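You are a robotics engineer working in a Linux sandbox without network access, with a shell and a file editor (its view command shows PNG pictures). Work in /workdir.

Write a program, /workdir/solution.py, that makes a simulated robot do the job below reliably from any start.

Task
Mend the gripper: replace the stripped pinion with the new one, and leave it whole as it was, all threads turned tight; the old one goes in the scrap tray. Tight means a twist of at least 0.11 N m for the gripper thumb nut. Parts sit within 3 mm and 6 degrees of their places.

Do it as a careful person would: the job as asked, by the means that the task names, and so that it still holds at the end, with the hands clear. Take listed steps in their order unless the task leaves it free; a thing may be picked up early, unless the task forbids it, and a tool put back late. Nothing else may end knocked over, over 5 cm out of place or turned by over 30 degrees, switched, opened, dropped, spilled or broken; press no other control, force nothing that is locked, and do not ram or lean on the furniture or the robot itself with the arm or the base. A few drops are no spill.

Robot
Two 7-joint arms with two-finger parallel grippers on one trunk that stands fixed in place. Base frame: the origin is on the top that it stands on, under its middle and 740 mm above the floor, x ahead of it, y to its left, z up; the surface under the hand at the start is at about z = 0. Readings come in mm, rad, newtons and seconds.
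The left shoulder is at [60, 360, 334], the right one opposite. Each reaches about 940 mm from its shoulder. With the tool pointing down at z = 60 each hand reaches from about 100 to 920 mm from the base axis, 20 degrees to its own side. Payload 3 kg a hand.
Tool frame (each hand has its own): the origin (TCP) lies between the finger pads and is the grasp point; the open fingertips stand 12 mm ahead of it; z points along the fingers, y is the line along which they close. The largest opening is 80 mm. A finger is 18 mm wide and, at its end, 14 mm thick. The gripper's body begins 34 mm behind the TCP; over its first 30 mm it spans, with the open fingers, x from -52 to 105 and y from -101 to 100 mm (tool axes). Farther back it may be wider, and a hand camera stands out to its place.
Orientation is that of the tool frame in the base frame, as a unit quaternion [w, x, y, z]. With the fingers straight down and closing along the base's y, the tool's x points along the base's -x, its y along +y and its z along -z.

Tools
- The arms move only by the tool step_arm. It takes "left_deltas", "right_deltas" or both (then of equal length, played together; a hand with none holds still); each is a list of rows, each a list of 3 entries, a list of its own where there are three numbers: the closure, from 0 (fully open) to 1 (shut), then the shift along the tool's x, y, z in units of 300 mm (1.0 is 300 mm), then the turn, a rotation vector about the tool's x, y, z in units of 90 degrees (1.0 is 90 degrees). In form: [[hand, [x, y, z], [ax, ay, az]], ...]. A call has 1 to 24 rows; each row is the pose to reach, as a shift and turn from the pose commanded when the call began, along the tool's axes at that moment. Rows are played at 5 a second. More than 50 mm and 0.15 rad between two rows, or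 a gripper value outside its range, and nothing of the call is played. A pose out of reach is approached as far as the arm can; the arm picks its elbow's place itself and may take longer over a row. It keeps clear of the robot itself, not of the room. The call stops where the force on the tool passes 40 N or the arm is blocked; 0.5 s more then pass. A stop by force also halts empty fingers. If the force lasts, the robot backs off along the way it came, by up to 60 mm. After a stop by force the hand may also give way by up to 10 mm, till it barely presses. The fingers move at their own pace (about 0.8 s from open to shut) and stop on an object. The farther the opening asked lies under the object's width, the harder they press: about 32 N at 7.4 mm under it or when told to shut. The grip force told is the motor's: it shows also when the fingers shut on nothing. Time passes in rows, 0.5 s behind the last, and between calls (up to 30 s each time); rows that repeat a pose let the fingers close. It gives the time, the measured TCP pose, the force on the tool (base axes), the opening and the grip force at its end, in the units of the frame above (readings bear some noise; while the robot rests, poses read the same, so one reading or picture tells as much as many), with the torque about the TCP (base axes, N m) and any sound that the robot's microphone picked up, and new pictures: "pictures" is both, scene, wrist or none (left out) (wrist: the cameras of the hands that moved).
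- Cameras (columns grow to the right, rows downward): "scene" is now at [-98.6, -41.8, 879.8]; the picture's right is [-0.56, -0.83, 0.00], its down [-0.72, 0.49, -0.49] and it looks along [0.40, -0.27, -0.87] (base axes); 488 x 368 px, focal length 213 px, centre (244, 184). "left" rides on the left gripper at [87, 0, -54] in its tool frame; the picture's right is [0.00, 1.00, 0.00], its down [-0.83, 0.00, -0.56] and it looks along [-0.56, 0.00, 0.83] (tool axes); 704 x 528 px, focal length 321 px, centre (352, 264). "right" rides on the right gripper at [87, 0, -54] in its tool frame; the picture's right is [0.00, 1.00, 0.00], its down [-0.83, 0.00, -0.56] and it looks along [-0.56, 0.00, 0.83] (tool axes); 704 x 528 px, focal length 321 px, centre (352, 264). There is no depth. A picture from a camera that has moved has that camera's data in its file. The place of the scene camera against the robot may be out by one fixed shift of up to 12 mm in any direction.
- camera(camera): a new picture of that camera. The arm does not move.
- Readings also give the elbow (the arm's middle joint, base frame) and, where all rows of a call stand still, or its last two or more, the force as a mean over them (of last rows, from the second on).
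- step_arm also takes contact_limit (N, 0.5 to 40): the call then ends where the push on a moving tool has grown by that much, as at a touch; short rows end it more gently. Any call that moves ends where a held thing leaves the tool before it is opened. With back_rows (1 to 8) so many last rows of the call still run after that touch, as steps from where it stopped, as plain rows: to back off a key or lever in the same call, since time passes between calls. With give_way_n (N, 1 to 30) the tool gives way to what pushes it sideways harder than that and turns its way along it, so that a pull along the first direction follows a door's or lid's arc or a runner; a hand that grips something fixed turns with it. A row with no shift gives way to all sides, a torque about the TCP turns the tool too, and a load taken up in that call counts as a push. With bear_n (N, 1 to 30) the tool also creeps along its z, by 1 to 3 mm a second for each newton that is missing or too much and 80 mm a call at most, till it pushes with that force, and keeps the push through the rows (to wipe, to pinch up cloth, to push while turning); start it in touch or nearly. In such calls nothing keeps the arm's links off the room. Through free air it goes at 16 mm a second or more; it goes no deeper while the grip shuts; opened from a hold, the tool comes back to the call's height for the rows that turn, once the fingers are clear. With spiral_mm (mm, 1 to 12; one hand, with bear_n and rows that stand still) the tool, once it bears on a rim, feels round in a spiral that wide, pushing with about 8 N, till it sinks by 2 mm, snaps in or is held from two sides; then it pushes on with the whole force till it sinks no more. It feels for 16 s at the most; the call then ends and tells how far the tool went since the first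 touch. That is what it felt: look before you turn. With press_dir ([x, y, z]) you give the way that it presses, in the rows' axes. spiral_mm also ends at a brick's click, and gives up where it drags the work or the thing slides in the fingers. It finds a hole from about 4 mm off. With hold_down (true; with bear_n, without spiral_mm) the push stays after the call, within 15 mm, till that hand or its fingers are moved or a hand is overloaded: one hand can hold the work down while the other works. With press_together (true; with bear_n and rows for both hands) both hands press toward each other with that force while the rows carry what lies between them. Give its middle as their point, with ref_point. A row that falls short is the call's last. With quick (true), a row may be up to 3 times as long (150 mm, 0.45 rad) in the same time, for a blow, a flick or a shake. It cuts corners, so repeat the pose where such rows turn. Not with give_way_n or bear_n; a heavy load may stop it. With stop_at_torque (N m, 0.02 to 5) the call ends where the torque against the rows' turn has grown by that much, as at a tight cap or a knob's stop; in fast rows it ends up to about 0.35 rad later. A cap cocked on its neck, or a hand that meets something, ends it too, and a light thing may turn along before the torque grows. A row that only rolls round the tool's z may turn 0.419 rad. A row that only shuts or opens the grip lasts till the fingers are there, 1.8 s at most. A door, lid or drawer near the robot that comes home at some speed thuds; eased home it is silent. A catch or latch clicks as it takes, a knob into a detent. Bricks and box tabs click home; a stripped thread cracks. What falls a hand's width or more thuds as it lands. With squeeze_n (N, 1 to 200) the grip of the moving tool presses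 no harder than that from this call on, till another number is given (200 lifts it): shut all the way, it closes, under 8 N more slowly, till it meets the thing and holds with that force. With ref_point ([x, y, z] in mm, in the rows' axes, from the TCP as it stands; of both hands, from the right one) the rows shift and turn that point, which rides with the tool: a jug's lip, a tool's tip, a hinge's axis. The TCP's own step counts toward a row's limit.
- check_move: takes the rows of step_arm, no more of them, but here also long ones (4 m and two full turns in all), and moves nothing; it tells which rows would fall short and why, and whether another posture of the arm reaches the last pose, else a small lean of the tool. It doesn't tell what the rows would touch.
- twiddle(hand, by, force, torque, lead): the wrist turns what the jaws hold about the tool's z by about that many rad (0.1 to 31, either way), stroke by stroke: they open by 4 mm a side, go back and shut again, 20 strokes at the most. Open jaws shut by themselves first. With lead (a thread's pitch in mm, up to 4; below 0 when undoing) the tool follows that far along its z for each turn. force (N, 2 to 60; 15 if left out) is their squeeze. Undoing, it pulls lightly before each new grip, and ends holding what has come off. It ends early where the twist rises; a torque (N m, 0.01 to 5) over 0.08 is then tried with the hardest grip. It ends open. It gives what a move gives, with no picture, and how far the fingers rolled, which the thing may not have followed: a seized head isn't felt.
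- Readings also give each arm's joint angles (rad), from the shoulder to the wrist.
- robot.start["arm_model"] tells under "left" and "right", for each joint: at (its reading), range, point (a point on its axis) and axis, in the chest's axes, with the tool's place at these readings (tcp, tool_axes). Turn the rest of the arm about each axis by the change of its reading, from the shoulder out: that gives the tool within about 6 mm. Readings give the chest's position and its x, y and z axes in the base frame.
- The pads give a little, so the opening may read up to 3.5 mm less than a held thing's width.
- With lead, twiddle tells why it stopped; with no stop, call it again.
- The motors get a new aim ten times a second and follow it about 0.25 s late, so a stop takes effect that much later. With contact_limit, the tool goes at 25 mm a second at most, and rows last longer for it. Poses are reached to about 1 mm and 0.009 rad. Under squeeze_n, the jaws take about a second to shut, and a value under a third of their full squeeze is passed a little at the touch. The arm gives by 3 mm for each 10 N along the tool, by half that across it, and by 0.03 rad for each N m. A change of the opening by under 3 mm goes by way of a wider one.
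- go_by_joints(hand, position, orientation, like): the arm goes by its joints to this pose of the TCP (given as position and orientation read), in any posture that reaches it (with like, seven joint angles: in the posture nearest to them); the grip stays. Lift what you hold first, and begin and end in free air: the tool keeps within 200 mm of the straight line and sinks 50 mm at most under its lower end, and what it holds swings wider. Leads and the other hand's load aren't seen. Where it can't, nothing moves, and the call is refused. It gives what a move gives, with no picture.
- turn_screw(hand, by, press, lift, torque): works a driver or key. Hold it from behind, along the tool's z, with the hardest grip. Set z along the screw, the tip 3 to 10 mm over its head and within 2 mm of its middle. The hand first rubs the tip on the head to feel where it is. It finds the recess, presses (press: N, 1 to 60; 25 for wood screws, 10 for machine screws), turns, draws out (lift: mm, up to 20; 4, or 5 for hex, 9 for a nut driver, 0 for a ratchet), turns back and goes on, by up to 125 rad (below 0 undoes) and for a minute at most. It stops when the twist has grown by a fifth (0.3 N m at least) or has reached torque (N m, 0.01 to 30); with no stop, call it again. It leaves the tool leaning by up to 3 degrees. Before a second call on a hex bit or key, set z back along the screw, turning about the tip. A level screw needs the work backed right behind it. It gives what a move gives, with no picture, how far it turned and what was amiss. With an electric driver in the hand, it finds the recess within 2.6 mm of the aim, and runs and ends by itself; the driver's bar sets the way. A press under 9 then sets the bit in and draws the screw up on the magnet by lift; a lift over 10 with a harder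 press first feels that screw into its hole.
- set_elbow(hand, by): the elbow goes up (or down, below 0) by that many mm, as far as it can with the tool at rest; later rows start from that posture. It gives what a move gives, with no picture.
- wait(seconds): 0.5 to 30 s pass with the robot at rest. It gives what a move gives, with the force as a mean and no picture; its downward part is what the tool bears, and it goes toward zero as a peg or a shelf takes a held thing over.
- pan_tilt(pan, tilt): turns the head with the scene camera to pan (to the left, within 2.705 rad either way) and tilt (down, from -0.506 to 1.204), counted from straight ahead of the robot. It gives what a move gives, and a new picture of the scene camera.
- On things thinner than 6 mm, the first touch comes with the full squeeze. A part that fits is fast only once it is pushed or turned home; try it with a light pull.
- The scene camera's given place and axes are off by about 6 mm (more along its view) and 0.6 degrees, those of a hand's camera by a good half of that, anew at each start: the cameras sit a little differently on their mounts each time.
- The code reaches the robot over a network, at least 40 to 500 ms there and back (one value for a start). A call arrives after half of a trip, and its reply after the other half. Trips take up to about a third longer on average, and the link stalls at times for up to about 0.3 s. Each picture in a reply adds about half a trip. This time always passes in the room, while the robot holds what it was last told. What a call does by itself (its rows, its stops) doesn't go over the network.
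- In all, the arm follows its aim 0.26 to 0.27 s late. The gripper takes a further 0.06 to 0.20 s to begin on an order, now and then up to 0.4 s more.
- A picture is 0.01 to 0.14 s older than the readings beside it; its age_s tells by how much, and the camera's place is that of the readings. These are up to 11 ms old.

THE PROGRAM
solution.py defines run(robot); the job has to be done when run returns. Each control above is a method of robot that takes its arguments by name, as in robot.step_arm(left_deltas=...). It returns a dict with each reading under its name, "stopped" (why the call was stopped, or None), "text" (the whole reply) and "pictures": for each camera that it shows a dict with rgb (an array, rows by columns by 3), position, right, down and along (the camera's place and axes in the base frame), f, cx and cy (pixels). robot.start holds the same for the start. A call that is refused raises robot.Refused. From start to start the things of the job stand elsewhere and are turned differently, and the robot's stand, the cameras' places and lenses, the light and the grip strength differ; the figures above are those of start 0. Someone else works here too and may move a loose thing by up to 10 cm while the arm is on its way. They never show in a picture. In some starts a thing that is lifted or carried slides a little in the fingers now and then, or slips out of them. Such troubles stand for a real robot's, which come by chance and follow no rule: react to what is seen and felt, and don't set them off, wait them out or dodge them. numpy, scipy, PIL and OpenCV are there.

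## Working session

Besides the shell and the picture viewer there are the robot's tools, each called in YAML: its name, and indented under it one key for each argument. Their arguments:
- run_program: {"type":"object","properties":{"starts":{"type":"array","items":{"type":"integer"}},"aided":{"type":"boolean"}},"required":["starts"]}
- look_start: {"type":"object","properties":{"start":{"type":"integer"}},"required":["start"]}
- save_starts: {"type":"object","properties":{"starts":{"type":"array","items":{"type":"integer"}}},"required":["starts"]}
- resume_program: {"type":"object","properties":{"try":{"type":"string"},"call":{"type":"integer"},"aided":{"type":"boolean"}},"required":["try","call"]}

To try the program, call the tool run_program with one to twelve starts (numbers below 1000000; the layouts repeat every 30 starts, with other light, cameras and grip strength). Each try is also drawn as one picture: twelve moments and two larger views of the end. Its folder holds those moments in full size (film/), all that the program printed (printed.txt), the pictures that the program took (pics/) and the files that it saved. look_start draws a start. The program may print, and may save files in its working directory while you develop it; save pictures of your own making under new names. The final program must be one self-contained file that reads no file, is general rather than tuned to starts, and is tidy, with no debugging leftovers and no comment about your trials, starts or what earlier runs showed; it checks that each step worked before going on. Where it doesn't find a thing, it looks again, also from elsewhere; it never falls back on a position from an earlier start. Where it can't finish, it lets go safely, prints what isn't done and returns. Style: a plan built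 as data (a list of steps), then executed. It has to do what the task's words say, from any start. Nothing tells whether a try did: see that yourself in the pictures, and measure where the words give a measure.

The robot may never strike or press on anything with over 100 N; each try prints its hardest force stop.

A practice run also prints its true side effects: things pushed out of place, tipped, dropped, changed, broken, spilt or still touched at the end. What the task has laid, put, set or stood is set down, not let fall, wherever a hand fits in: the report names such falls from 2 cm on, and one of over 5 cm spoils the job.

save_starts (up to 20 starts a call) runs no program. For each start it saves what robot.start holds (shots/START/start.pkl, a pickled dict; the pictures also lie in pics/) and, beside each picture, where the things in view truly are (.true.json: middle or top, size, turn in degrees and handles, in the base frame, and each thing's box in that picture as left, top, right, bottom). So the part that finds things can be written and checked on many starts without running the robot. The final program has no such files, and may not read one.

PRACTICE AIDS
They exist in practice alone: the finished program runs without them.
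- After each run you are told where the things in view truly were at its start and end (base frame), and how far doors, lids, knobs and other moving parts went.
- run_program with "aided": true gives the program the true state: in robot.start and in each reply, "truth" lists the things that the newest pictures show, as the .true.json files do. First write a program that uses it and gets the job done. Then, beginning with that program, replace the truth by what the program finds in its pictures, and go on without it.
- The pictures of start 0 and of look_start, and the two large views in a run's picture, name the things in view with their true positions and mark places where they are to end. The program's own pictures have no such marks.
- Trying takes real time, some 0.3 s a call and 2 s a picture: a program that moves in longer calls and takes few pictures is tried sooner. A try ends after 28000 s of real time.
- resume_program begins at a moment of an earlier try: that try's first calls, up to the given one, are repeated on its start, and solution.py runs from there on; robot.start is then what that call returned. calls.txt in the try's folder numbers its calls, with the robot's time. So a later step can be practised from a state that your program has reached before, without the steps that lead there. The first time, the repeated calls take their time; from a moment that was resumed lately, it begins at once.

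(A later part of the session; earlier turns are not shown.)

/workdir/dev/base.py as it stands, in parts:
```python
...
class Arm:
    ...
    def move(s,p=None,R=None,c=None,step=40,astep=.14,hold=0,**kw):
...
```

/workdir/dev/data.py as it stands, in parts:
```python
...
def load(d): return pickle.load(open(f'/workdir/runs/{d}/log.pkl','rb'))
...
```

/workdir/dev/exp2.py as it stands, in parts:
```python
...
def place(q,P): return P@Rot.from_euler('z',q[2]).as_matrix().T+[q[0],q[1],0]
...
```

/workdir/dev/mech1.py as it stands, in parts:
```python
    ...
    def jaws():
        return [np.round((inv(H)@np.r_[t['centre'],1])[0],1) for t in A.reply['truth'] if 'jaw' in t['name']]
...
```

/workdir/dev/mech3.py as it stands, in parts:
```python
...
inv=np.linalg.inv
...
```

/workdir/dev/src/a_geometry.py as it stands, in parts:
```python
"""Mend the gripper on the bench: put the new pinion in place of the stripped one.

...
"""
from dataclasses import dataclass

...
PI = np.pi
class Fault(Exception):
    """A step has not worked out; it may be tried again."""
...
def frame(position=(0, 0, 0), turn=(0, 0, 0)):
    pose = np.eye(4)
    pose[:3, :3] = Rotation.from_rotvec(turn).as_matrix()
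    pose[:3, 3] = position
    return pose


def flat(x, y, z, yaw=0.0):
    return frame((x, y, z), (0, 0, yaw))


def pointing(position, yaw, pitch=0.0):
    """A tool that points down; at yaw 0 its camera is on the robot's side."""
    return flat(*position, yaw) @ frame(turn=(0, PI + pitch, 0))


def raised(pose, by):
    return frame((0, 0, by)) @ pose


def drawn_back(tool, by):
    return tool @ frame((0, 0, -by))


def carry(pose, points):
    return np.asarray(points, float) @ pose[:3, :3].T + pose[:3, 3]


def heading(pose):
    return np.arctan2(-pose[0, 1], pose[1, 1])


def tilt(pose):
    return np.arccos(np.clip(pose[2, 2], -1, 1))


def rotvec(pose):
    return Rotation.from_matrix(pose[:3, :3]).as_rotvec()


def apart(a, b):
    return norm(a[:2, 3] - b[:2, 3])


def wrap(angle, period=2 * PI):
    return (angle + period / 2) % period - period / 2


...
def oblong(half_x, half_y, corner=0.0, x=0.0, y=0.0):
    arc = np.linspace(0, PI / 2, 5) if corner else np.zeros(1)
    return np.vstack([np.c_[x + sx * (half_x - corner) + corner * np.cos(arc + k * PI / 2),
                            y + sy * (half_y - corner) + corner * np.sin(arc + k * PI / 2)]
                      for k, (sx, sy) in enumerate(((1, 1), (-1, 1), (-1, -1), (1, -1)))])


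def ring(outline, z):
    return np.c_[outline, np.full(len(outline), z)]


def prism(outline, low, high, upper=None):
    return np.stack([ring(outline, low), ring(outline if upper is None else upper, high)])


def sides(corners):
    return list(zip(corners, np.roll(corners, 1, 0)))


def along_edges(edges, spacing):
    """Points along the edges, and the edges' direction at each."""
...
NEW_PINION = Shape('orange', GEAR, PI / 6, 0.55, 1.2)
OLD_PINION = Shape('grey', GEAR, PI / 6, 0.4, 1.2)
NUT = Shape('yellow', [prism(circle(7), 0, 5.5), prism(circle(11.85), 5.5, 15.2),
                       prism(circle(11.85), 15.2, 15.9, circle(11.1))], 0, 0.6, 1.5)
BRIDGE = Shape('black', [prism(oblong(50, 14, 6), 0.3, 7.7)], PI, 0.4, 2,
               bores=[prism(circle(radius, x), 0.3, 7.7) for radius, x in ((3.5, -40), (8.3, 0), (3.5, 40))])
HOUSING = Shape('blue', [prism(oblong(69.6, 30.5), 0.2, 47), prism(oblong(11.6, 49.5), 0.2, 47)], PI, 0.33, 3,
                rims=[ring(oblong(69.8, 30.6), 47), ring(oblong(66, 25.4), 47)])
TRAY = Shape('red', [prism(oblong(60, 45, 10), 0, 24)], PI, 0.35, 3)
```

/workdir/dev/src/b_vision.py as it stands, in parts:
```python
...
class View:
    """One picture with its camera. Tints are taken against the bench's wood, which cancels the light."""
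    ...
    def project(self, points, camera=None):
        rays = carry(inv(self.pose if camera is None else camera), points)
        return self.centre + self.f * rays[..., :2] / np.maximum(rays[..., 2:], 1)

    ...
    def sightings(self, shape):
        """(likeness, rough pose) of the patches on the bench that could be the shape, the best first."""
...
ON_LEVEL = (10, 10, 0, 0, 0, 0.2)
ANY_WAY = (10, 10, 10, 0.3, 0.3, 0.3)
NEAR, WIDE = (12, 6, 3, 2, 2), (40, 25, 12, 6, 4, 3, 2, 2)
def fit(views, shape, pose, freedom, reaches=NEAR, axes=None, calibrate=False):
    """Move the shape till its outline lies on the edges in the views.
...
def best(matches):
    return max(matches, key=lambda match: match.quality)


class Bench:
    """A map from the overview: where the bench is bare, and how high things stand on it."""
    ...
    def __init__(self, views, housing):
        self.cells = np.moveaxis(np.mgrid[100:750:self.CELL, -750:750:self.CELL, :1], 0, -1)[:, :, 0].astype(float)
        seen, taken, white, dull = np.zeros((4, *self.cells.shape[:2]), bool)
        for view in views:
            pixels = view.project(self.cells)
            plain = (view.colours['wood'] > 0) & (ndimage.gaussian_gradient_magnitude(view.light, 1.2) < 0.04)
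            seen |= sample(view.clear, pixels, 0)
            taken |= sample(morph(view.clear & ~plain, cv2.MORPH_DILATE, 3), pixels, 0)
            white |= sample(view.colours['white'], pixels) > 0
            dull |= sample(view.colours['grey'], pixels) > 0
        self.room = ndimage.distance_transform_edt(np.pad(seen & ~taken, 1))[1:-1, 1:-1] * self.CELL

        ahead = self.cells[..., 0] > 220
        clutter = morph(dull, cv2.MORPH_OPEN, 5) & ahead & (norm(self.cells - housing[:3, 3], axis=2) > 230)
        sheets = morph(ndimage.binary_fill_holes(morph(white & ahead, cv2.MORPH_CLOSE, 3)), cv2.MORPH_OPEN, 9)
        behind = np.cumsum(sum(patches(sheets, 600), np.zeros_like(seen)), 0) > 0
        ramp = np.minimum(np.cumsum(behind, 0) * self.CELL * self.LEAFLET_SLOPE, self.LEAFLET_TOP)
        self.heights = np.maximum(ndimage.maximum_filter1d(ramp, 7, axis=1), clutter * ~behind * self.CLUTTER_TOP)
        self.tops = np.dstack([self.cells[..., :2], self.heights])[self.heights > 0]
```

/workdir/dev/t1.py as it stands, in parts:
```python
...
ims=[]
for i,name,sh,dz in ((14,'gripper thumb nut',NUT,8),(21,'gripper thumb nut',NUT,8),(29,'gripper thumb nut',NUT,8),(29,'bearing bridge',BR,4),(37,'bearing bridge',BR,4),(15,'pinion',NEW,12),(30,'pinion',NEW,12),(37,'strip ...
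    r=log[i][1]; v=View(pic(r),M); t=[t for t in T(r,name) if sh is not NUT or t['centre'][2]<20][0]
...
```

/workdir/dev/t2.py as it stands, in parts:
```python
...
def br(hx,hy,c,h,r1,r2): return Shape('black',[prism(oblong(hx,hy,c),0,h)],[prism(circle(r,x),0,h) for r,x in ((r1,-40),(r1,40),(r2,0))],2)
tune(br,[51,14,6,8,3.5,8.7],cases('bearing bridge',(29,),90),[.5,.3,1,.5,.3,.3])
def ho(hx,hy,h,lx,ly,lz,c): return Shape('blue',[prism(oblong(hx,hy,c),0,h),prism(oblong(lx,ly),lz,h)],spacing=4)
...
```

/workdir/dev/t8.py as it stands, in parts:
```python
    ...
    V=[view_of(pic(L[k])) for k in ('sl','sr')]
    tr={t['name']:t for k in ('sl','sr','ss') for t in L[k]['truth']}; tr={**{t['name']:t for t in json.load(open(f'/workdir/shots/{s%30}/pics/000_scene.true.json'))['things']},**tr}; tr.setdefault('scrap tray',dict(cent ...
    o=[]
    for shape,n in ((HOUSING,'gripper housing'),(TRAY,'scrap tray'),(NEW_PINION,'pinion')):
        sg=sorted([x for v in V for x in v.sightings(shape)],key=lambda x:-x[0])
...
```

```bash
cd /workdir; head -30 runs/013_start8/out.txt | cut -c1-220; grep -h "down" runs/011_start2/out.txt | head -4 | cut -c1-220;  grep -h "turn 1[5-9]" runs/011_start2/out.txt | head -4 | cut -c1-220; head -8 runs/012_start4/out.txt | cut -c1-260
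```

```text
air 0.02 False 0.8
air 0.04 False 0.8
air 0.06 False 0.8
air 0.09 False 0.8
d 8 th 0.08 press 19.3 grip 34.4 -> torque grew by t turn 3 F 0.6 T -0.03 z 73.8 housing -79.0 rel -4.0 
d 8 th 0.12 press 17.2 grip 34.0 -> torque grew by t turn 4 F 2.0 T 0.06 z 73.7 housing -76.0 rel -12.0 
d 8 th 0.16 press 17.6 grip 34.2 -> torque grew by t turn 3 F 0.2 T 0.05 z 73.5 housing -72.0 rel -19.0 
d 8 th 0.2 press 18.8 grip 34.0 -> torque grew by t turn 3 F 1.9 T 0.01 z 73.3 housing -69.0 rel -25.0 
d 8 th 0.25 press 15.4 grip 33.9 ->  turn 34 F 14.1 T 0.13 z 73.1 housing -103.0 rel -26.0 
d 8 th 0.3 press 17.9 grip 33.9 ->  turn 34 F 14.4 T 0.12 z 73.1 housing -133.0 rel -27.0 
d 8 th 0.4 press 18.5 grip 34.2 ->  turn 34 F 13.7 T 0.24 z 73.2 housing -164.0 rel -27.0 
WALK tight [-1.01  2.11] 7.5 0.25 [(169.0, [55.0, 71.0]), (-164.0, [55.0, 71.0])]
d 12 th 0.08 press 0.2 grip 26.3 ->  turn 34 F -0.5 T 0.03 z 61.5 housing -164.0 rel -27.0 
d 12 th 0.12 press 0.0 grip 26.7 ->  turn 35 F -0.8 T -0.02 z 61.2 housing -164.0 rel -27.0 
d 12 th 0.16 press -0.1 grip 27.0 ->  turn 34 F 0.1 T 0.0 z 61.5 housing -164.0 rel -27.0 
d 12 th 0.2 press -0.4 grip 26.1 ->  turn 35 F -0.5 T 0.0 z 61.5 housing -164.0 rel -27.0 
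d 12 th 0.25 press -0.4 grip 26.7 ->  turn 34 F 0.0 T 0.01 z 61.4 housing -164.0 rel -27.0 
d 12 th 0.3 press -0.5 grip 26.9 ->  turn 35 F -0.1 T -0.03 z 61.5 housing -164.0 rel -27.0 
d 12 th 0.4 press -0.1 grip 26.5 ->  turn 35 F 0.4 T -0.02 z 61.4 housing -164.0 rel -27.0 
WALK tight [-0.07  0.26] 0.2 0.25 [(169.0, [55.0, 71.0]), (-164.0, [55.0, 71.0])]
down [311.8, -117.3, 71.5] [-0.3, 0.0, 1.1] [-0.02, -0.03, 0.02] 14.7 24.3 : the force on the tool changed by as much as was asked; the c 395.9
down [311.0, -115.2, 69.4] [-0.2, 0.3, 0.6] [-0.01, 0.0, 0.02] 14.7 24.7 : the force on the tool changed by as much as was asked; the c 408.7
down [311.2, -112.4, 69.9] [-0.2, -0.5, 1.4] [0.02, -0.03, -0.02] 14.7 24.3 : the force on the tool changed by as much as was asked; the c 421.4
down [310.4, -115.2, 68.3] [0.1, -1.0, -0.2] [-0.01, 0.01, -0.01] 14.6 24.6 : the force on the tool changed by as much as was asked; the c 434.1
turn 15 [273.4, -101.8, 75.6] [0.9, 0.2, 10.2] [0.0, 0.03, -0.03] 23.4 20.7  833.9
turn 16 [272.8, -101.9, 74.2] [0.0, 0.2, 0.0] [0.03, 0.05, -0.05] 22.6 18.9 ): the torque grew by the amount asked; the commanded pose is  849.0
turn 15 [341.1, -142.4, 70.8] [0.5, -0.8, -0.3] [0.02, 0.01, 0.04] 23.1 19.8 ): the torque grew by the amount asked; the commanded pose is  1045.0
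(0, 330, 750) [ 391.6 -360.3  749.6] [-0.222, -0.305, 0.14, 1.227, 0.051, 2.213, -0.056] None
   [ 169. -226.] 173 1111111111111 
   [ 209. -229.] 198 223oooooo33o3 left hand would fall short: row 3 (row 3: the arm would meet the robot's body; short by 13.0 mm and 0.0 rad; no clear posture reaches the last pose fr
   [ 249. -232.] 228 22ooooooooooo 
(-25, 330, 750) [ 359.9 -221.7  751. ] [-0.063, -0.325, 0.307, 1.222, 0.12, 2.222, -0.134] None
   [ 169. -226.] 173 2233oooo31111 
   [ 209. -229.] 198 223oooooo33o3 
   [ 249. -232.] 228 22ooooooooooo 
```

```bash
cd /workdir/dev/src; python3 - <<'E'
p='b_vision.py'; s=open(p).read()
s=s.replace("""            plain = (view.colours['wood'] > 0) & (ndimage.gaussian_gradient_magnitude(view.light, 1.2) < 0.04)
""","""            edges = ndimage.gaussian_gradient_magnitude(cv2.medianBlur(view.light, 5), 1.5)
            plain = (view.colours['wood'] > 0) & (edges < 0.045)
""")
open(p,'w').write(s)
E
cat > c_hand.py <<'E'

# ---------------------------------------------------------------- Moving

class Hand:
    """One arm. `aim` is the pose last commanded, `pose` the one last measured.

    `load` is the part in its fingers, and `hold` that part's pose in the tool frame.
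    """
    OPEN = 80

    def __init__(self, robot, side):
        self.robot, self.side = robot, side
        self.outward = 1 if side == 'left' else -1
        self.shoulder = np.array([60.0, 360.0 * self.outward])
        self.mount, self.calibrated = np.eye(4), False
        self.load = self.hold = None
        self.read(robot.start)
        self.aim, self.opening = self.pose, self.OPEN

    def read(self, reply):
        w, x, y, z = reply[self.side + '_orientation']
        self.pose = frame(reply[self.side + '_position'], Rotation.from_quat([x, y, z, w]).as_rotvec())
        self.width = reply[self.side + '_grip_width']
        self.reply = reply

    def polar(self, point):
        """A point's distance and bearing from the shoulder, and its height."""
        x, y = point[:2] - self.shoulder
        return np.array([np.hypot(x, y), np.arctan2(y, x), point[2]])

    def point(self, distance, bearing, z):
        return np.r_[self.shoulder + distance * np.array([np.cos(bearing), np.sin(bearing)]), z]

    def easy_yaw(self, point):
        """The yaw at which the last joint is in the middle of its range."""
        return self.polar(point)[1] - self.outward * PI / 4

    def yaw(self, pose):
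        easy = self.easy_yaw(pose[:3, 3])
        return easy + wrap(heading(pose) - easy)

    def line(self, start, goal, pace=40):
        """Poses from start to goal, `pace` mm apart, that swing round the shoulder."""
        a, b = self.polar(start[:3, 3]), self.polar(goal[:3, 3])
        spin = self.yaw(goal) - self.yaw(start)
        lean = rotvec(inv(flat(0, 0, 0, spin) @ start) @ goal)
        count = int(max(norm((b - a) * (1, max(a[0], b[0]), 1)) / pace, (abs(spin) + norm(lean)) / 0.14)) + 1
        poses = []
        for t in np.arange(1, count + 1) / count:
            pose = flat(0, 0, 0, t * spin) @ start @ frame(turn=t * lean)
            pose[:3, 3] = self.point(*(a + t * (b - a)))
            poses.append(pose)
        return poses

    def rows(self, poses, opening):
        steps = [inv(self.aim) @ pose for pose in poses]
        return {self.side + '_deltas': [[1 - opening / self.OPEN, (step[:3, 3] / 300).tolist(),
                                         (rotvec(step) / (PI / 2)).tolist()] for step in steps]}

    def reaches(self, poses):
        some = poses[::-int(np.ceil(len(poses) / 24))][::-1]
        try:
            return 'every row is in reach' in self.robot.check_move(**self.rows(some, self.opening))['text']
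        except self.robot.Refused:
            return False

    def follow(self, poses, opening=None, **options):
        """Go through the poses. Tells whether a touch or twist named in `options` ended the move."""
        self.opening = self.opening if opening is None else opening
        for first in range(0, len(poses), 24):
            some = poses[first:first + 24]
            self.read(self.robot.step_arm(**self.rows(some, self.opening), **options))
            stop, short = self.reply['stopped'] or '', 'out of reach' in self.reply['text']
            self.aim = self.pose if stop or short or 'bear_n' in options else some[-1]
            if self.load and ('left the tool' in stop or self.width < self.load.width - 4.5):
                part, self.load = self.load, None
                part.pose, part.known = flat(*self.pose[:2, 3], 0), False
                raise Fault(f'the {part.name} slipped out of the fingers')
            if 'asked' in stop:
                return True
            if stop or short:
                raise Fault(stop or 'a pose was out of reach')
        return False

    def go(self, goal=None, opening=None, pace=40, **options):
        return self.follow(self.line(self.aim, self.aim if goal is None else goal, pace), opening, **options)

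    def settle(self, goal):
        """Take out what the arm stands off the goal."""
        for _ in range(5):
            error = goal[:3, 3] - self.pose[:3, 3]
            if norm(error[:2]) < 0.3 and abs(error[2]) < 1:
                return
            self.go(frame(0.7 * error) @ self.aim)

    def close_on(self, part):
        self.follow([self.aim] * 2, part.width - 8.5)
        if abs(self.width - part.width) > 3:
            self.go(opening=part.opening)
            raise Fault(f'the fingers did not close on the {part.name}')

    def lift_force(self):
        """The mean upward force on the tool at rest."""
        return self.robot.wait(seconds=1.5)[self.side + '_wrist_force'][2]

    def look(self):
        self.follow([self.aim], pictures='wrist')
        y = self.width / 2
        finger = [prism(oblong(10.5, 8, y=y + 7.5), -9, 13.5),
                  prism(oblong(12, 14, y=y + 20), -40, -6, oblong(11, 8, y=y + 9))]
        fingers = [carry(self.pose, solid * (1, side, 1)) for solid in finger for side in (1, -1)]
        return View(self.reply['pictures'][self.side], self.mount, fingers)

    def clearance(self, pose, opening, tops):
        """How far the hand at this pose stays from the bench and from obstacles, given by their tops."""
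        half = opening / 2
        boxes = [(-10, 10, half + 14, 12), (-12, 12, half + 24, -6), (-35, 35, 101, -34), (-52, 105, 50, -34)]
        if self.load:
            boxes.append((-25, 80, 20, 28))
        x, y, z = carry(inv(pose), tops[norm(tops[:, :2] - pose[:2, 3], axis=1) < 220]).T
        gaps = [np.max([near - x, x - far, abs(y) - wide, z - front], 0).min(initial=99) for near, far, wide, front in boxes]
        lowest = min(carry(pose, ring(oblong((far - near) / 2, wide, x=(far + near) / 2), front))[:, 2].min()
                     for near, far, wide, front in boxes[:4])
        return min(gaps) if lowest > 1.5 else -1


class Strokes:
    """A hand that stands at a thumb nut and turns it, stroke by stroke, between two yaws.

    It presses down all the while, for nothing else keeps the housing from turning along.
    """
    PRESS = 8

    def __init__(self, hand, nut, low, high):
        self.hand, self.nut, self.low, self.high = hand, nut, low, high
        self.place = hand.aim[:3, 3].copy()
        self.travel = self.place[2] + np.array([TIGHT_TOP, LOOSE_TOP]) + 2 - hand.pose[2, 3]

    def at(self, yaw, dz=0.0):
        return pointing(self.place + (0, 0, dz), yaw)

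    def roll(self, start, turn, step, dz=0.0, rise=0.0):
        count = int(abs(turn) / step) + 1
        return [self.at(start + turn * k / count, dz + rise * k / count) for k in range(1, count + 1)]

    def stroke(self, turn, step, press=PRESS, **options):
        """One stroke, which undoes the nut if `turn` is above 0. Tells whether the twist ended it."""
        hand = self.hand
        start = (self.low + self.high - turn) / 2
        hand.follow(self.roll(hand.yaw(hand.aim), start - hand.yaw(hand.aim), 0.4))
        hand.follow([self.at(start, -press * share) for share in (0, 0.4, 0.7, 0.9, 1)], self.nut.width - 8.5)
        if abs(hand.width - self.nut.width) > 3:
            raise Fault(f'the fingers did not close on the {self.nut.name}')
        rise = np.clip(self.place[2] + LEAD * turn / (2 * PI), *self.travel) - self.place[2]
        tight = hand.follow(self.roll(start, turn, step, -press, rise), **options)
        self.place[2] += 0 if tight else rise
        hand.go(self.at(hand.yaw(hand.aim)))
        hand.go(opening=self.nut.opening)
        return tight

    def wind(self, turns, step, **options):
        count = int(np.ceil(abs(turns) * 2 * PI / (self.high - self.low)))
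        return any(self.stroke(turns * 2 * PI / count, step, **options) for _ in range(count))

    def is_free(self):
        """Lift the nut a little: while the thread still holds, the housing hangs on it."""
        hand, middle = self.hand, self.at((self.low + self.high) / 2)
        hand.go(middle)
        empty = hand.lift_force()
        hand.close_on(self.nut)
        hand.go(raised(middle, 4), pace=2)
        free = hand.lift_force() > empty - 0.9
        if not free:
            hand.go(middle, pace=2)
            hand.go(opening=self.nut.opening)
        return free

E
cat > d_job.py <<'E'

# ---------------------------------------------------------------- The job

LEAD = 1.0                              # the studs' pitch
TIGHT_TOP, LOOSE_TOP = 71.0, 77.0       # the top of a nut that is screwed home, and of one that lies on its thread
JAW_TOP = 94.0
HOVER = 135.0                           # a tool at this height carries any part over the jaws
SNUG, TIGHT = 0.09, (0.18, 0.15, 0.13)  # N m; the later ones serve where the fingers slip before the first


@dataclass(eq=False)
class Thing:
    name: str
    shape: Shape
    pose: np.ndarray = None


@dataclass(eq=False)
class Part(Thing):
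    grip: tuple = None          # where the tool takes it, in its own frame
    width: float = 0            # between the fingers that hold it
    opening: float = 0          # of the fingers that come for it
    seat: np.ndarray = None     # its pose in the housing, as it is put in
    lead_in: float = 0          # how far above its seat it can first meet the housing
    play: tuple = None          # how far it may shift and turn in the fingers
    fitted: bool = True         # it sits in the housing
    known: bool = False         # its pose has been measured from close by
    tool: np.ndarray = None     # the tool's pose when it was last let go
    socket: np.ndarray = None   # the tool's pose when it was lifted out


def thumb_nut(name, y):
    return Part(name, NUT, None, (0, 0, 16), 23, 31, flat(0, y, 61), 6, (0.5, 0.7, 3, 0, 0, 0))


def pinion(name, shape, fitted):
    return Part(name, shape, None, (0, 0, 26.5), 15, 27, flat(0, 0, 36), 20, (0.5, 0.7, 3, 0, 0, 0.15), fitted)


def area(half_x, half_y, z, x=0.0):
    """Points that cover a level oblong."""
    xs, ys = np.meshgrid(np.linspace(-half_x, half_x, int(half_x / 4) + 2), np.linspace(-half_y, half_y, int(half_y / 4) + 2))
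    return ring(np.c_[xs.ravel() + x, ys.ravel()], z)


HOUSING_TOPS = np.vstack([area(70, 31, 47), area(12, 52, LOOSE_TOP), area(6, 9, JAW_TOP, 40), area(6, 9, JAW_TOP, -40)])
TRAY_TOPS = along_edges(sides(ring(oblong(60, 45), 24)), 6)[0]
TRAY_FLOOR = 4.0


class Job:
    """What is known of the things, and the steps of the plan. A step that raises Fault may be run again."""

    def __init__(self, robot):
        self.hands = [Hand(robot, 'left'), Hand(robot, 'right')]
        self.hand = self.worker = None
        self.housing, self.tray = Thing('gripper housing', HOUSING), Thing('scrap tray', TRAY)
        self.nuts = [thumb_nut('first thumb nut', 40), thumb_nut('second thumb nut', -40)]
        self.bridge = Part('bearing bridge', BRIDGE, None, (27, 0, 15.5), 27, 38, flat(0, 0, 47, PI / 2), 20,
                           (3, 0.7, 3, 0.01, 0.1, 0.02))
        self.old, self.new = pinion('stripped pinion', OLD_PINION, True), pinion('new pinion', NEW_PINION, False)
        self.parts = [*self.nuts, self.bridge, self.old, self.new]
        self.bench = self.home = self.jaws = None
        self.bad_spots = []

    # ---- Getting about

    def loose(self):
        return [part for part in self.parts if not part.fitted and part is not self.hand.load]

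    def obstacles(self, without=()):
        tops = [(self.housing, HOUSING_TOPS), (self.tray, TRAY_TOPS)] + [(p, p.shape.points[::5]) for p in self.loose()]
        return np.vstack([self.bench.tops] + [carry(thing.pose, top) for thing, top in tops if thing not in without])

    def way(self, goal, opening):
        """A clear path to the goal, as low as may be."""
        hand, tops = self.hand, self.obstacles()
        pace = 28 if hand.load else 40
        for height in (0, 70, HOVER, 180, 240, 320, 400):
            start, end = (raised(pose, max(0, height - pose[2, 3])) for pose in (hand.aim, goal))
            across = hand.line(start, end, pace)
            if all(hand.clearance(pose, max(opening, hand.opening), tops) >= 6 for pose in [start, *across]):
                break
        return hand.line(hand.aim, start, pace) + across + hand.line(end, goal, pace)

    def travel(self, goal, opening=None):
        self.hand.follow(self.way(goal, opening or self.hand.opening), opening)

    @staticmethod
    def hover(goal):
        """The pose from which the tool goes straight down to the goal."""
        return drawn_back(goal, HOVER - goal[2, 3] if goal[2, 3] > 55 else 50)

    def choose(self, goals, opening, without=(), like=None, margin=4):
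        """The easiest of the tool poses that is clear of obstacles and within reach; None if there is none."""
        hand, tops = self.hand, self.obstacles(without)
        like = hand.yaw(hand.aim if like is None else like)
        options = []
        for goal in goals:
            room = hand.clearance(goal, opening, tops)
            twist = abs(hand.yaw(goal) - hand.easy_yaw(goal[:3, 3]))
            stretch = hand.polar(drawn_back(goal, 170)[:3, 3])[0]
            if room >= margin and twist < 2.65 and 230 < stretch < 840:
                options.append((8 * abs(hand.yaw(goal) - like) + 10 * max(twist - 1.8, 0) + 80 * tilt(goal @ pointing((0, 0, 0), 0))
                                + 0.6 * max(290 - stretch, stretch - 785, 0) - min(room, 22), goal))
        for _, goal in sorted(options, key=lambda option: option[0])[:30]:
            if hand.reaches(self.way(self.hover(goal), opening) + [goal]):
                return goal
        return None

    def station(self, hand, pitch=0.0):
        return pointing((300, 240 * hand.outward, 400), 0, pitch)

    def use(self, hand):
        """Make this the hand that works, with the other one swung out of its way."""
        if hand is not self.hand:
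            for other in self.hands:
                if other is not hand:
                    if other is self.hand:
                        self.travel(self.station(other), Hand.OPEN)
                    bearing = other.outward * 1.75
                    other.go(pointing(other.point(580, bearing, 430), bearing))
            hand.go(self.station(hand))
            self.hand = hand
        if not hand.calibrated:
            self.calibrate()

    # ---- Finding things

    def look_at(self, point, above, turn=0.0):
        """A view of the point from about `above` mm over it, with the hand turned from its bearing."""
        hand, tops = self.hand, self.obstacles()
        opening = hand.opening if hand.load else Hand.OPEN
        distance, bearing, z = hand.polar(point)
        easy = np.clip(distance, 300, 760)
        for higher in (0, 50, 110, 190, 280):
            for yaw in bearing + turn + np.array([0, 0.35, -0.35]):
                goal = pointing(hand.point(easy, bearing, min(z + above + higher + abs(easy - distance), 400)), yaw)
                if hand.clearance(goal, opening, tops) >= 12 and hand.reaches(path := self.way(goal, opening)):
                    hand.follow(path, opening)
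                    return hand.look()
        raise Fault('there is no way to look there')

    def track(self, thing, view):
        """Measure a thing that is thought to stand near its known pose. Tells whether the view bears it out."""
        shape, pose = thing.shape, thing.pose
        matches = [fit([view], shape, pose, ON_LEVEL if shape.period else (10, 10, 0, 0, 0, 0), NEAR)]
        for _, rough in view.sightings(shape)[:2]:
            if apart(rough, pose) < (130 if thing in (self.housing, self.tray) else 25):
                turn = wrap(heading(rough) - heading(pose), shape.period) if shape.period else 0
                start = flat(*rough[:2, 3], pose[2, 3], turn) @ frame(-pose[:3, 3]) @ pose
                matches.append(fit([view], shape, start, ON_LEVEL if shape.period else (10, 10, 0, 0, 0, 0),
                                   WIDE if shape.radius > 40 else NEAR))
        match = best(matches)
        if match.good:
            thing.pose = match.pose
        return match.good

    def search(self, thing):
        """Rough poses of what could be the thing, seen from more and more places round where it last was."""
        last, tried = thing.pose, []
        for x, y, above, turn in ((0, 0, 170, 0), (0, 0, 300, 1), (0, 0, 300, -1), (-120, 0, 380, 0),
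                                  (0, 260, 380, 0), (0, -260, 380, 0), (130, 0, 380, 0)):
            try:
                view = self.look_at(np.r_[last[:2, 3] + (x, y), 0], above, turn)
            except Fault:
                continue
            for _, rough in sorted(view.sightings(thing.shape), key=lambda s: apart(s[1], last) / 600 - s[0])[:3]:
                if all(apart(rough, other) > 20 for other in tried):
                    tried.append(rough)
                    yield rough

    def find(self, thing, guesses=()):
        """Look for a thing till it is found and measured."""
        last = thing.pose
        for rough in chain(guesses, self.search(thing)):
            if isinstance(thing, Part):
                thing.pose = rough
                if self.examine(thing):
                    return
            else:
                thing.pose = flat(*rough[:3, 3], heading(last) + wrap(heading(rough) - heading(last), PI))
                if self.track(thing, self.look_at(rough[:3, 3], 170)):
                    return
            thing.pose = last
        raise Fault(f'the {thing.name} is not to be found')

    def examine(self, part):
        """Measure from three sides how a loose part lies. Tells whether it is there."""
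        shape, views, rays = part.shape, [], []
        for turn in (0, 1.1, -1.1):
            view = self.look_at(np.r_[part.pose[:2, 3], 0], 80, turn)
            near = min((pose for _, pose in view.sightings(shape)), key=lambda pose: apart(pose, part.pose), default=None)
            if near is not None and apart(near, part.pose) < 45:
                ray = view.ray(view.project(carry(near, (0, 0, shape.height / 2))))
                rays.append((np.eye(3) - np.outer(ray, ray), view.pose[:3, 3]))
                part.pose = near if not views else part.pose
            elif not views:
                return False
            views.append(view)
        if len(rays) < 2:
            return False
        middle = np.linalg.solve(sum(across for across, _ in rays), sum(across @ origin for across, origin in rays))

        def lying(lean, toward, spin):
            start = flat(*middle, toward) @ frame(turn=(0, lean, 0)) @ flat(0, 0, -0.45 * shape.height, spin)
            match = fit(views, shape, start, ANY_WAY, WIDE[1:] if shape.radius > 40 else NEAR)
            match.quality -= 0.1 * max(-2 - carry(match.pose, shape.points)[:, 2].min(), 0)
            return match

        matches = []
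        for lean in (0, 0.4, PI, PI / 2):
            if not matches or best(matches).quality < shape.fair + 0.2:
                towards = np.arange(6) * PI / 3 if 0 < lean < PI else [0]
                spins = shape.yaws if len(shape.yaws) < 3 else [heading(part.pose)]
                matches += [lying(lean, toward, spin - toward) for toward in towards for spin in spins]
        pose = best(matches).pose
        if best(matches).quality < shape.fair or any(apart(pose, other.pose) < 10 for other in self.loose() if other is not part):
            return False
        if tilt(pose) < 0.1 and abs(pose[2, 3]) < 3:
            pose = fit(views, shape, flat(*pose[:2, 3], 0, heading(pose)), ON_LEVEL).pose
        part.pose, part.known = pose, True
        return True

    def approach(self, thing, goals, opening=None, **options):
        """Hover over the best of the tool poses that `goals` gives for the thing, and look once more.

        Gives that pose, set right by what was seen, and the view; None if no pose is within reach.
        """
        for _ in range(4):
            before = thing.pose
            goal = self.choose(goals(), opening or self.hand.opening, **options)
            if goal is None:
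                return None, None
            self.travel(self.hover(goal), opening)
            view = self.hand.look()
            if not self.track(thing, view):
                self.find(thing)
            elif apart(before, thing.pose) < 10 and norm(rotvec(inv(before) @ thing.pose)) < 0.3:
                return thing.pose @ inv(before) @ goal, view
        raise Fault(f'the {thing.name} does not stay in its place')

    def approach_housing(self, goals, opening=None, **options):
        goal, view = self.approach(self.housing, goals, opening, without=[self.housing], **options)
        if goal is None:
            raise Fault('the hand cannot reach into the housing')
        return goal, view

    # ---- Handling parts

    def descend(self, goal):
        """Bring the open fingers down round a part."""
        hand = self.hand
        near = drawn_back(goal, 32 if goal[2, 3] < 55 else 104 - goal[2, 3])
        hand.go(near, pace=25)
        hand.settle(near)
        if hand.go(hand.aim @ inv(near) @ goal, pace=5, contact_limit=5):
            raise Fault('the fingers met something on their way down')
        hand.settle(goal)

    def grasp(self, part, pose, goal):
        self.descend(goal)
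        self.hand.close_on(part)
        self.lift(part, pose)

    def lift(self, part, pose):
        """Raise the part that the fingers have closed on."""
        hand = self.hand
        hand.load, hand.hold = part, inv(hand.pose) @ pose
        hand.hold[1, 3] = 0
        start = hand.aim
        if part.fitted:
            part.socket = start
            if hand.go(raised(start, part.lead_in + 4), pace=4, contact_limit=2.5):
                hand.go(start, pace=3, contact_limit=5)
                self.let_go()
                raise Fault(f'the {part.name} does not come out')
            part.fitted = False
        hand.go(self.hover(start), pace=15)

    def let_go(self):
        hand = self.hand
        part, hand.load = hand.load, None
        part.pose, part.tool = hand.pose @ hand.hold, hand.aim
        hand.follow([hand.aim] * 2, part.opening)
        hand.go(self.hover(hand.aim), pace=20)

    def check_hold(self, view):
        """See how the load sits in the fingers; it may have slid."""
        hand = self.hand
        match = fit([view], hand.load.shape, hand.pose @ hand.hold, hand.load.play, axes=hand.pose)
        if match.good:
            hand.hold = inv(hand.pose) @ match.pose
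        return match.good

    @staticmethod
    def turns(part):
        """The turns about its own axis that leave a part as it is."""
        return [flat(0, 0, 0, yaw) for yaw in np.arange(0, 6.28, part.shape.period or PI / 12)]

    def between_jaws(self, part, goals):
        """Leave out the tool poses whose fingers would meet the jaws."""
        return [goal for goal in goals if part not in (self.old, self.new)
                or abs(wrap(heading(goal) - heading(self.housing.pose), PI)) < 0.7]

    def take_out(self, part):
        def goals():
            return self.between_jaws(part, [self.housing.pose @ part.seat @ turn @ pointing(part.grip, 0)
                                            for turn in self.turns(part)])

        goal, _ = self.approach_housing(goals, part.opening)
        self.grasp(part, self.housing.pose @ part.seat, goal)

    def pick_up(self, part):
        """Pick up a loose part. Tells whether the hand reaches it."""
        def goals():
            return [part.pose @ turn @ pointing(part.grip, 0, pitch)
                    for turn in self.turns(part) for pitch in (0, 0.25, -0.25, 0.45, -0.45)]

        if not part.known:
            self.find(part, [part.pose])
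        goal, _ = self.approach(part, goals, part.opening + 4, without=[part], like=part.tool)
        if goal is not None:
            self.grasp(part, part.pose, goal)
        return goal is not None

    def lower(self, goal, floor):
        """Lower the load till it touches, and let go of it if that is at the level expected."""
        hand = self.hand
        touched = (hand.go(raised(goal, 10), pace=5, contact_limit=4)
                   or hand.go(raised(goal, -8), pace=2.5, contact_limit=2.5))
        bottom = carry(hand.pose @ hand.hold, hand.load.shape.points)[:, 2].min()
        if not touched or bottom > floor + 8:
            hand.go(self.hover(goal), pace=15)
            raise Fault(f'the {hand.load.name} did not come to rest')
        self.let_go()

    def spots(self, part):
        """Bare places for a part, the handiest first."""
        cells, need = self.bench.cells[::3, ::3].reshape(-1, 3), max(part.shape.radius + 12, 42)
        free = (self.bench.room[::3, ::3].ravel() >= need) & (cells[:, 0] > 140)
        taken = [(self.housing.pose, 100), (self.tray.pose, 80), *((pose, 10) for pose in self.bad_spots),
                 *((other.pose, other.shape.radius + 15) for other in self.loose())]
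        for pose, radius in taken:
            free &= norm(cells[:, :2] - pose[:2, 3], axis=1) >= radius + need
        cost = norm(cells[:, :2] - self.housing.pose[:2, 3], axis=1) + 0.5 * norm(cells[:, :2] - self.hand.aim[:2, 3], axis=1)
        for hand in self.hands:
            distance = norm(cells[:, :2] - hand.shoulder, axis=1)
            cost += 4 * np.maximum(330 - distance, 0) + 4 * np.maximum(distance - 720, 0)
        for _ in range(12):
            if free.any():
                spot = cells[np.where(free, cost, np.inf).argmin()]
                free &= norm(cells - spot, axis=1) > 35
                yield flat(*spot)

    def put_down(self):
        """Stand the load on a bare place of the bench."""
        hand, part = self.hand, self.hand.load
        self.check_hold(hand.look())
        for spot in self.spots(part):
            goals = [spot @ flat(0, 0, 0, yaw) @ inv(hand.hold) for yaw in np.arange(16) * PI / 8]
            goal = self.choose(goals, part.opening + 4, margin=15)
            if goal is not None:
                self.travel(self.hover(goal))
                self.bad_spots.append(spot)
                self.lower(goal, 0)
                self.bad_spots.pop()
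                part.pose = flat(*part.pose[:2, 3], 0, heading(part.pose))
                part.known = self.track(part, hand.look())
                return
        raise Fault(f'there is no room for the {part.name}')

    def other_hand(self):
        return self.hands[self.hand is self.hands[0]]

    def fetch(self, part):
        """Get a loose part into the working hand, held square. The other hand may have to bring it."""
        for _ in range(5):
            if not self.pick_up(part):
                self.use(self.other_hand())
                continue
            square = tilt(self.hand.hold @ pointing((0, 0, 0), 0)) < 0.05 and tilt(part.pose) < 0.01
            if square and self.hand is self.worker:
                return
            self.put_down()
            self.use(self.worker)
        raise Fault(f'the {part.name} cannot be picked up')

    def put_in(self, part):
        """Lower the held part onto its seat, feeling round for it if it does not go in at once."""
        hand = self.hand

        def upright(turn):
            seat = self.housing.pose @ part.seat @ turn
            tool = pointing((0, 0, 0), heading(seat @ inv(hand.hold)))
            return frame(seat[:3, 3] - carry(tool, hand.hold[:3, 3])) @ tool

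        def short():
            return (hand.pose @ hand.hold)[2, 3] - part.seat[2, 3]

        goal, view = self.approach_housing(lambda: self.between_jaws(part, map(upright, self.turns(part))), like=part.socket)
        if not self.check_hold(view):
            raise Fault(f'the {part.name} does not sit right in the fingers')
        goal = min(map(upright, self.turns(part)), key=lambda tool: norm(rotvec(inv(goal) @ tool)))
        height = part.lead_in + 5
        for x, y in ((0, 0), (1.3, 0), (-1.3, 0), (0, 1.3), (0, -1.3), (2.6, 0), (-2.6, 0)):
            above = raised(goal @ frame((x, y, 0)), height)
            hand.go(raised(hand.aim, max(above[2, 3] - hand.aim[2, 3], 0)), pace=5)
            hand.go(above, pace=15)
            hand.settle(above)
            hand.go(raised(hand.aim, -height - 4), pace=2.5, contact_limit=3)
            if 3.2 < short() < 12:
                hand.follow([hand.aim] * 6, bear_n=5)
            if short() <= 3.2:
                self.let_go()
                part.fitted = True
                return
            height = short() + 4
        hand.go(self.hover(goal), pace=10)
        raise Fault(f'the {part.name} does not go onto its seat')

    def check_seat(self, part, view):
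        """How high the view shows the part over its seat; None if it does not show it there."""
        seat = self.housing.pose @ part.seat
        freedom = (0.3, 0.3, 6, 0, 0, 0.1 if part.shape.period else 0)
        match = best([fit([view], part.shape, raised(seat, dz), freedom) for dz in (-4, 2)])
        return match.pose[2, 3] - seat[2, 3] if match.good else None

    def look_into_housing(self):
        """A view from over the housing's middle, along the bridge if the hand can turn so."""
        def goals():
            return [self.housing.pose @ pointing((0, 0, HOVER), yaw + side) for yaw in (0, 0.4, -0.4) for side in (PI / 2, -PI / 2)]
        return self.approach_housing(goals, Hand.OPEN)[1]

    # ---- Thumb nuts

    def at_nut(self, nut):
        """Bring the open fingers round a nut on its stud. Gives the strokes that turn it, and its top's height."""
        hand = self.hand

        def tool(yaw, top=TIGHT_TOP):
            return pointing((*(self.housing.pose @ nut.seat)[:2, 3], top + 2), yaw)

        def grid():
            return hand.easy_yaw(tool(0)[:3, 3]) + np.arange(-12, 13) * 0.2

        _, view = self.approach_housing(lambda: [tool(yaw) for yaw in grid()], nut.opening)
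        height = self.check_seat(nut, view)
        if height is None or height > 3:
            nut.fitted, nut.known, nut.pose = False, False, flat(*tool(0)[:2, 3], 0)
            raise Fault(f'the {nut.name} is not on its stud')
        top = np.clip(LOOSE_TOP + height, TIGHT_TOP, LOOSE_TOP)

        yaws, tops, now = grid(), self.obstacles([self.housing]), hand.yaw(hand.aim)
        clear = [hand.clearance(tool(yaw), nut.opening, tops) >= 12 for yaw in yaws]
        within_reach = cache(lambda k: hand.reaches(hand.line(hand.aim, raised(tool(yaws[k]), 60)) + [tool(yaws[k])]))
        spans = [range(k, k + n + 1) for n in (16, 12, 9, 7, 5, 4, 3) for k in range(len(yaws) - n)]
        for span in sorted(spans, key=lambda span: (-len(span), abs(yaws[span].mean() - now))):
            if all(clear[k] for k in span) and all(within_reach(k) for k in [span[0], span[-1], *span[2:-1:3]]):
                goal = tool(yaws[span].mean(), top)
                self.travel(self.hover(goal))
                self.descend(goal)
                return Strokes(hand, nut, yaws[span[0]], yaws[span[-1]]), top
        raise Fault(f'there is no room to turn the {nut.name}')

    def unscrew(self, nut):
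        """Undo a nut and lift it off."""
        strokes, top = self.at_nut(nut)
        for turns in ((LOOSE_TOP - top) / LEAD + 0.7, 1, 1):
            strokes.wind(turns, 0.4)
            if strokes.is_free():
                self.lift(nut, self.hand.pose @ inv(pointing((0, 0, nut.grip[2] + 2), 0)))
                return
        raise Fault(f'the {nut.name} does not come off')

    def leave_nut(self):
        self.hand.go(self.hover(self.hand.aim), pace=20)

    # ---- Steps of the plan

    def survey(self):
        """Find the housing, the tray and the new pinion from above, and map the bench."""
        things = [self.housing, self.tray, self.new]
        for hand in self.hands:
            hand.go(raised(hand.aim, max(400 - hand.aim[2, 3], 0)), Hand.OPEN)
        views = []
        for shift, yaw in ((0, 0), (-110, 0.4), (110, -0.4)):
            for hand in self.hands:
                for pitch in (0, 0.4):
                    hand.go(flat(abs(shift) / 3, shift * hand.outward, 0) @ self.station(hand, pitch) @ flat(0, 0, 0, yaw))
                    views.append(hand.look())
            for thing in things:
                centre = flat(300, 0, 0) if self.housing.pose is None else self.housing.pose
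                seen = [sighting for view in views for sighting in view.sightings(thing.shape)]
                thing.pose = max(seen, key=lambda s: s[0] - apart(s[1], centre) / 2000, default=(0, None))[1]
            if all(thing.pose is not None for thing in things):
                break
        else:
            raise Fault('not in sight: ' + ', '.join(thing.name for thing in things if thing.pose is None))
        self.bench = Bench(views, self.housing.pose)

        def handiness(hand):
            housing, *others = (hand.polar(thing.pose[:3, 3])[0] for thing in things)
            return 310 < housing < 740, sum(200 < distance < 790 for distance in others), -abs(housing - 540)

        self.worker = max(self.hands, key=handiness)

    def calibrate(self):
        """Measure the housing from several sides, and with it how the camera sits on the hand."""
        hand, housing = self.hand, self.housing
        views = [self.look_at(housing.pose[:3, 3], 210)]
        if not self.track(housing, views[0]):
            self.find(housing)
            views = []
        views += [self.look_at(housing.pose[:3, 3], above, turn) for above, turn in ((190, -1.2), (HOVER, -1.2), (HOVER, 0), (HOVER, 1.2))]
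        match = fit(views, HOUSING, housing.pose, ON_LEVEL, (20, 10, 5, 3, 2, 2), calibrate=True)
        if match.quality < HOUSING.fair + 0.1:
            raise Fault('the views of the housing do not agree')
        housing.pose, hand.mount, hand.calibrated = match.pose, match.mount, True

    def note_state(self):
        """Note how the gripper stands, so that it can be left so."""
        self.use(self.worker)
        self.look_into_housing()
        self.home = self.housing.pose

    def remove(self, part):
        """Take a nut or the bridge off the housing and lay it on the bench."""
        self.use(self.worker)
        if part.fitted:
            (self.unscrew if part in self.nuts else self.take_out)(part)
            self.put_down()
        if not part.known:
            self.find(part)
        if tilt(part.pose) > 0.01 or apart(part.pose, self.housing.pose) < 120:
            self.fetch(part)
            self.put_down()

    def in_tray(self, part):
        x, y, _ = carry(inv(self.tray.pose), part.pose[:3, 3])
        return not part.fitted and abs(x) < 50 and abs(y) < 35

    def scrap(self, part):
        """Take the part out and set it down in the tray; the other hand takes over if that is too far."""
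        def goals():
            return [self.tray.pose @ flat(x, y, TRAY_FLOOR + 20 * abs(pitch), yaw) @ frame(turn=(0, pitch, 0)) @ inv(self.hand.hold)
                    for x, y in ((0, 0), (18, 0), (-18, 0)) for yaw in np.arange(12) * PI / 6 for pitch in (0, 0.25, -0.25)]

        for _ in range(3):
            if part.fitted:
                self.use(self.worker)
                self.take_out(part)
            elif not self.pick_up(part):
                self.use(self.other_hand())
                continue
            goal, _ = self.approach(self.tray, goals, without=[self.tray])
            if goal is not None:
                self.lower(goal, TRAY_FLOOR)
                return
            self.put_down()
            self.use(self.other_hand())
        raise Fault(f'the {part.name} cannot be brought to the tray')

    def install(self, part):
        """Put a loose part on its seat in the housing."""
        self.use(self.worker)
        if not part.fitted:
            self.fetch(part)
            self.put_in(part)

    def run_down(self, nut):
        """Screw a nut on till it is snug."""
        self.install(nut)
        strokes, top = self.at_nut(nut)
        snug = (strokes.wind(-max((top - TIGHT_TOP) / LEAD - 1.2, 0), 0.4, stop_at_torque=0.15)
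                or strokes.wind(-3, 0.12, stop_at_torque=SNUG))
        self.leave_nut()
        if not snug:
            raise Fault(f'the {nut.name} does not draw up')

    def tighten(self, nut):
        """Give a snug nut its twist, in strokes so short that the housing cannot be spun round."""
        strokes, top = self.at_nut(nut)
        tight = top < TIGHT_TOP + 1.5 and any(strokes.stroke(-0.4, 0.08, stop_at_torque=twist) for twist in TIGHT)
        self.leave_nut()
        if not tight:
            raise Fault(f'the {nut.name} does not come tight')

    def inspect(self):
        view = self.look_into_housing()
        for nut in self.nuts:
            height = self.check_seat(nut, view)
            if height is None or LOOSE_TOP + height > TIGHT_TOP + 1.5:
                raise Fault(f'the {nut.name} is not screwed home')

    def withdraw(self):
        self.travel(self.station(self.hand), Hand.OPEN)

    def recover(self):
        """After a fault: empty the hand without dropping anything, and bring it into free air."""
        hand = self.hand
        if hand is None:
            return
        if not hand.load:
            hand.go(opening=max(hand.opening, min(hand.width + 8, Hand.OPEN)))
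        if hand.aim[2, 3] < HOVER - 1:
            hand.go(raised(hand.aim, HOVER - hand.aim[2, 3]), pace=15)
        if hand.load:
            self.put_down()


ATTEMPTS = 5


def make_plan(job):
    first, second = job.nuts
    return [('find the things on the bench', job.survey),
            ('note how the gripper stands', job.note_state),
            ('take off the first thumb nut', job.remove, first),
            ('take off the second thumb nut', job.remove, second),
            ('take off the bearing bridge', job.remove, job.bridge),
            ('put the stripped pinion in the scrap tray', job.scrap, job.old),
            ('put in the new pinion', job.install, job.new),
            ('put on the bearing bridge', job.install, job.bridge),
            ('screw on the first thumb nut', job.run_down, first),
            ('screw on the second thumb nut', job.run_down, second),
            ('tighten the first thumb nut', job.tighten, first),
            ('tighten the second thumb nut', job.tighten, second),
            ('check the mended gripper', job.inspect),
            ('take the hands away', job.withdraw)]


def attempt(robot, title, action, *arguments):
    """Tells whether the action went through."""
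    try:
        action(*arguments)
    except (Fault, robot.Refused) as fault:
        print(f'Could not {title}: {fault}')
        return False
    return True


def run(robot):
    job = Job(robot)
    plan = make_plan(job)
    for number, step in enumerate(plan):
        for _ in range(ATTEMPTS):
            if attempt(robot, *step):
                break
            any(attempt(robot, 'free the hand', job.recover) for _ in range(3))
        else:
            print('Not done:', '; '.join(title for title, *_ in plan[number:]))
            return
    print('The gripper is mended, and the stripped pinion is in the scrap tray.')
E
sed -i 's/^from dataclasses import dataclass/from dataclasses import dataclass\nfrom functools import cache\nfrom itertools import chain/' a_geometry.py
python3 --version; cd ..; python3 - <<'E'
import pickle
r=pickle.load(open('/workdir/runs/011_start2/log.pkl','rb'))[3][1]
print([k for k in r]); print(r['text'][:1200])
E
grep -h "mean force" -r /workdir/runs/*/out.txt /workdir/runs/*/printed.txt | head -3; grep -n "wait(" *.py | head
```

```text
Python 3.13.15
['stopped', 'text', 'time_s', 'left_position', 'left_orientation', 'left_wrist_force', 'left_ft_torque', 'left_grip_width', 'left_grip_force', 'left_joint angles', 'left_elbow', 'right_position', 'right_orientation', 'right_wrist_force', 'right_ft_torque', 'right_grip_width', 'right_grip_force', 'right_joint angles', 'right_elbow', "left joints allow a turn about the tool's z of", 'chest position', 'chest axes', 'head pan, tilt', 'truth', 'pictures']
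time_s: 372.7
left_position: [323.9, 54.3, 70.4]
left_orientation: [0.002, 0.15, 0.989, 0.0]
left_wrist_force: [-0.6, -0.4, 0.9]
left_ft_torque: [0.0, 0.01, -0.01]
left_grip_width: 39.6
left_grip_force: 0.1
left_joint angles: [1.328, 0.211, -0.4, 2.693, 0.311, 0.264, 0.335]
left_elbow: [124.4, 231.0, 624.0]
right_position: [299.4, -499.6, 380.1]
right_orientation: [0.0, 0.0, 1.0, 0.0]
right_wrist_force: [-1.1, 0.6, 0.6]
right_ft_torque: [-0.01, 0.03, -0.02]
right_grip_width: 80.2
right_grip_force: 0.0
right_joint angles: [-0.272, -0.948, -0.199, 2.712, -0.164, 1.37, -0.356]
right_elbow: [-145.9, -317.4, 585.1]
left joints allow a turn about the tool's z of: [5.061, -2.269]
chest position: [0.3, -0.1, 334.1]
chest axes: [[1.0, 0.0, 0.0], [0.0, 1.0, 0.0], [0.0, 0.0, 1.0]]
head pan, tilt: [-0.248, 1.173]
time_s: 8.5 | right_position: [331.8, -120.5, 69.0] | right_orientation: [0.0, -0.208, 0.978, -0.001] | right_wrist_force: [0.0, -0.2, -0.6] | right_mean force: [-0.23, 0.03, -0.32] | right_ft_torque: [0.01, 0.04, -0.04] | right_grip_width: 39.8 | right_grip_force: 0.1 | right_joint angles: [0.269, 0.136, 0.386, 2.822, -0.271, 0.199, 0.497] | right joints allow a turn about the tool's z of: [1.745, -4.712]
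time_s: 36.0 | right_position: [330.6, -122.5, 71.3] | right_orientation: [0.0, 0.978, 0.209, 0.003] | right_wrist_force: [0.2, 0.3, -0.4] | right_mean force: [-0.13, 0.06, -0.19] | right_ft_torque: [0.02, -0.01, 0.01] | right_grip_width: 37.8 | right_grip_force: 0.0 | right_joint angles: [-0.389, 0.232, 0.93, 2.791, -0.747, 0.276, -2.307] | fingers rolled: -6.283 | strokes: 3
['stopped', 'text', 'time_s', 'left_position', 'left_orientation', 'left_wrist_force', 'left_mean force', 'left_ft_torque', 'left_grip_width', 'left_grip_force', 'left_joint angles', 'left_elbow', 'right_position', 'right_orientation', 'right_wrist_force', 'right_mean force', 'right_ft_torque', 'right_grip_width', 'right_grip_force', 'right_joint angles', 'right_elbow', 'chest position', 'chest axes', 'head pan, tilt', 'fingers rolled', 'strokes', 'truth', 'pictures']
mech2.py:66:        A.go(at(y-.04*(j+1),z-d),hold=1); tq=[A.reply['left_ft_torque'][2]]+[robot.wait(seconds=.5)['left_ft_torque'][2] for _ in range(3)]
```

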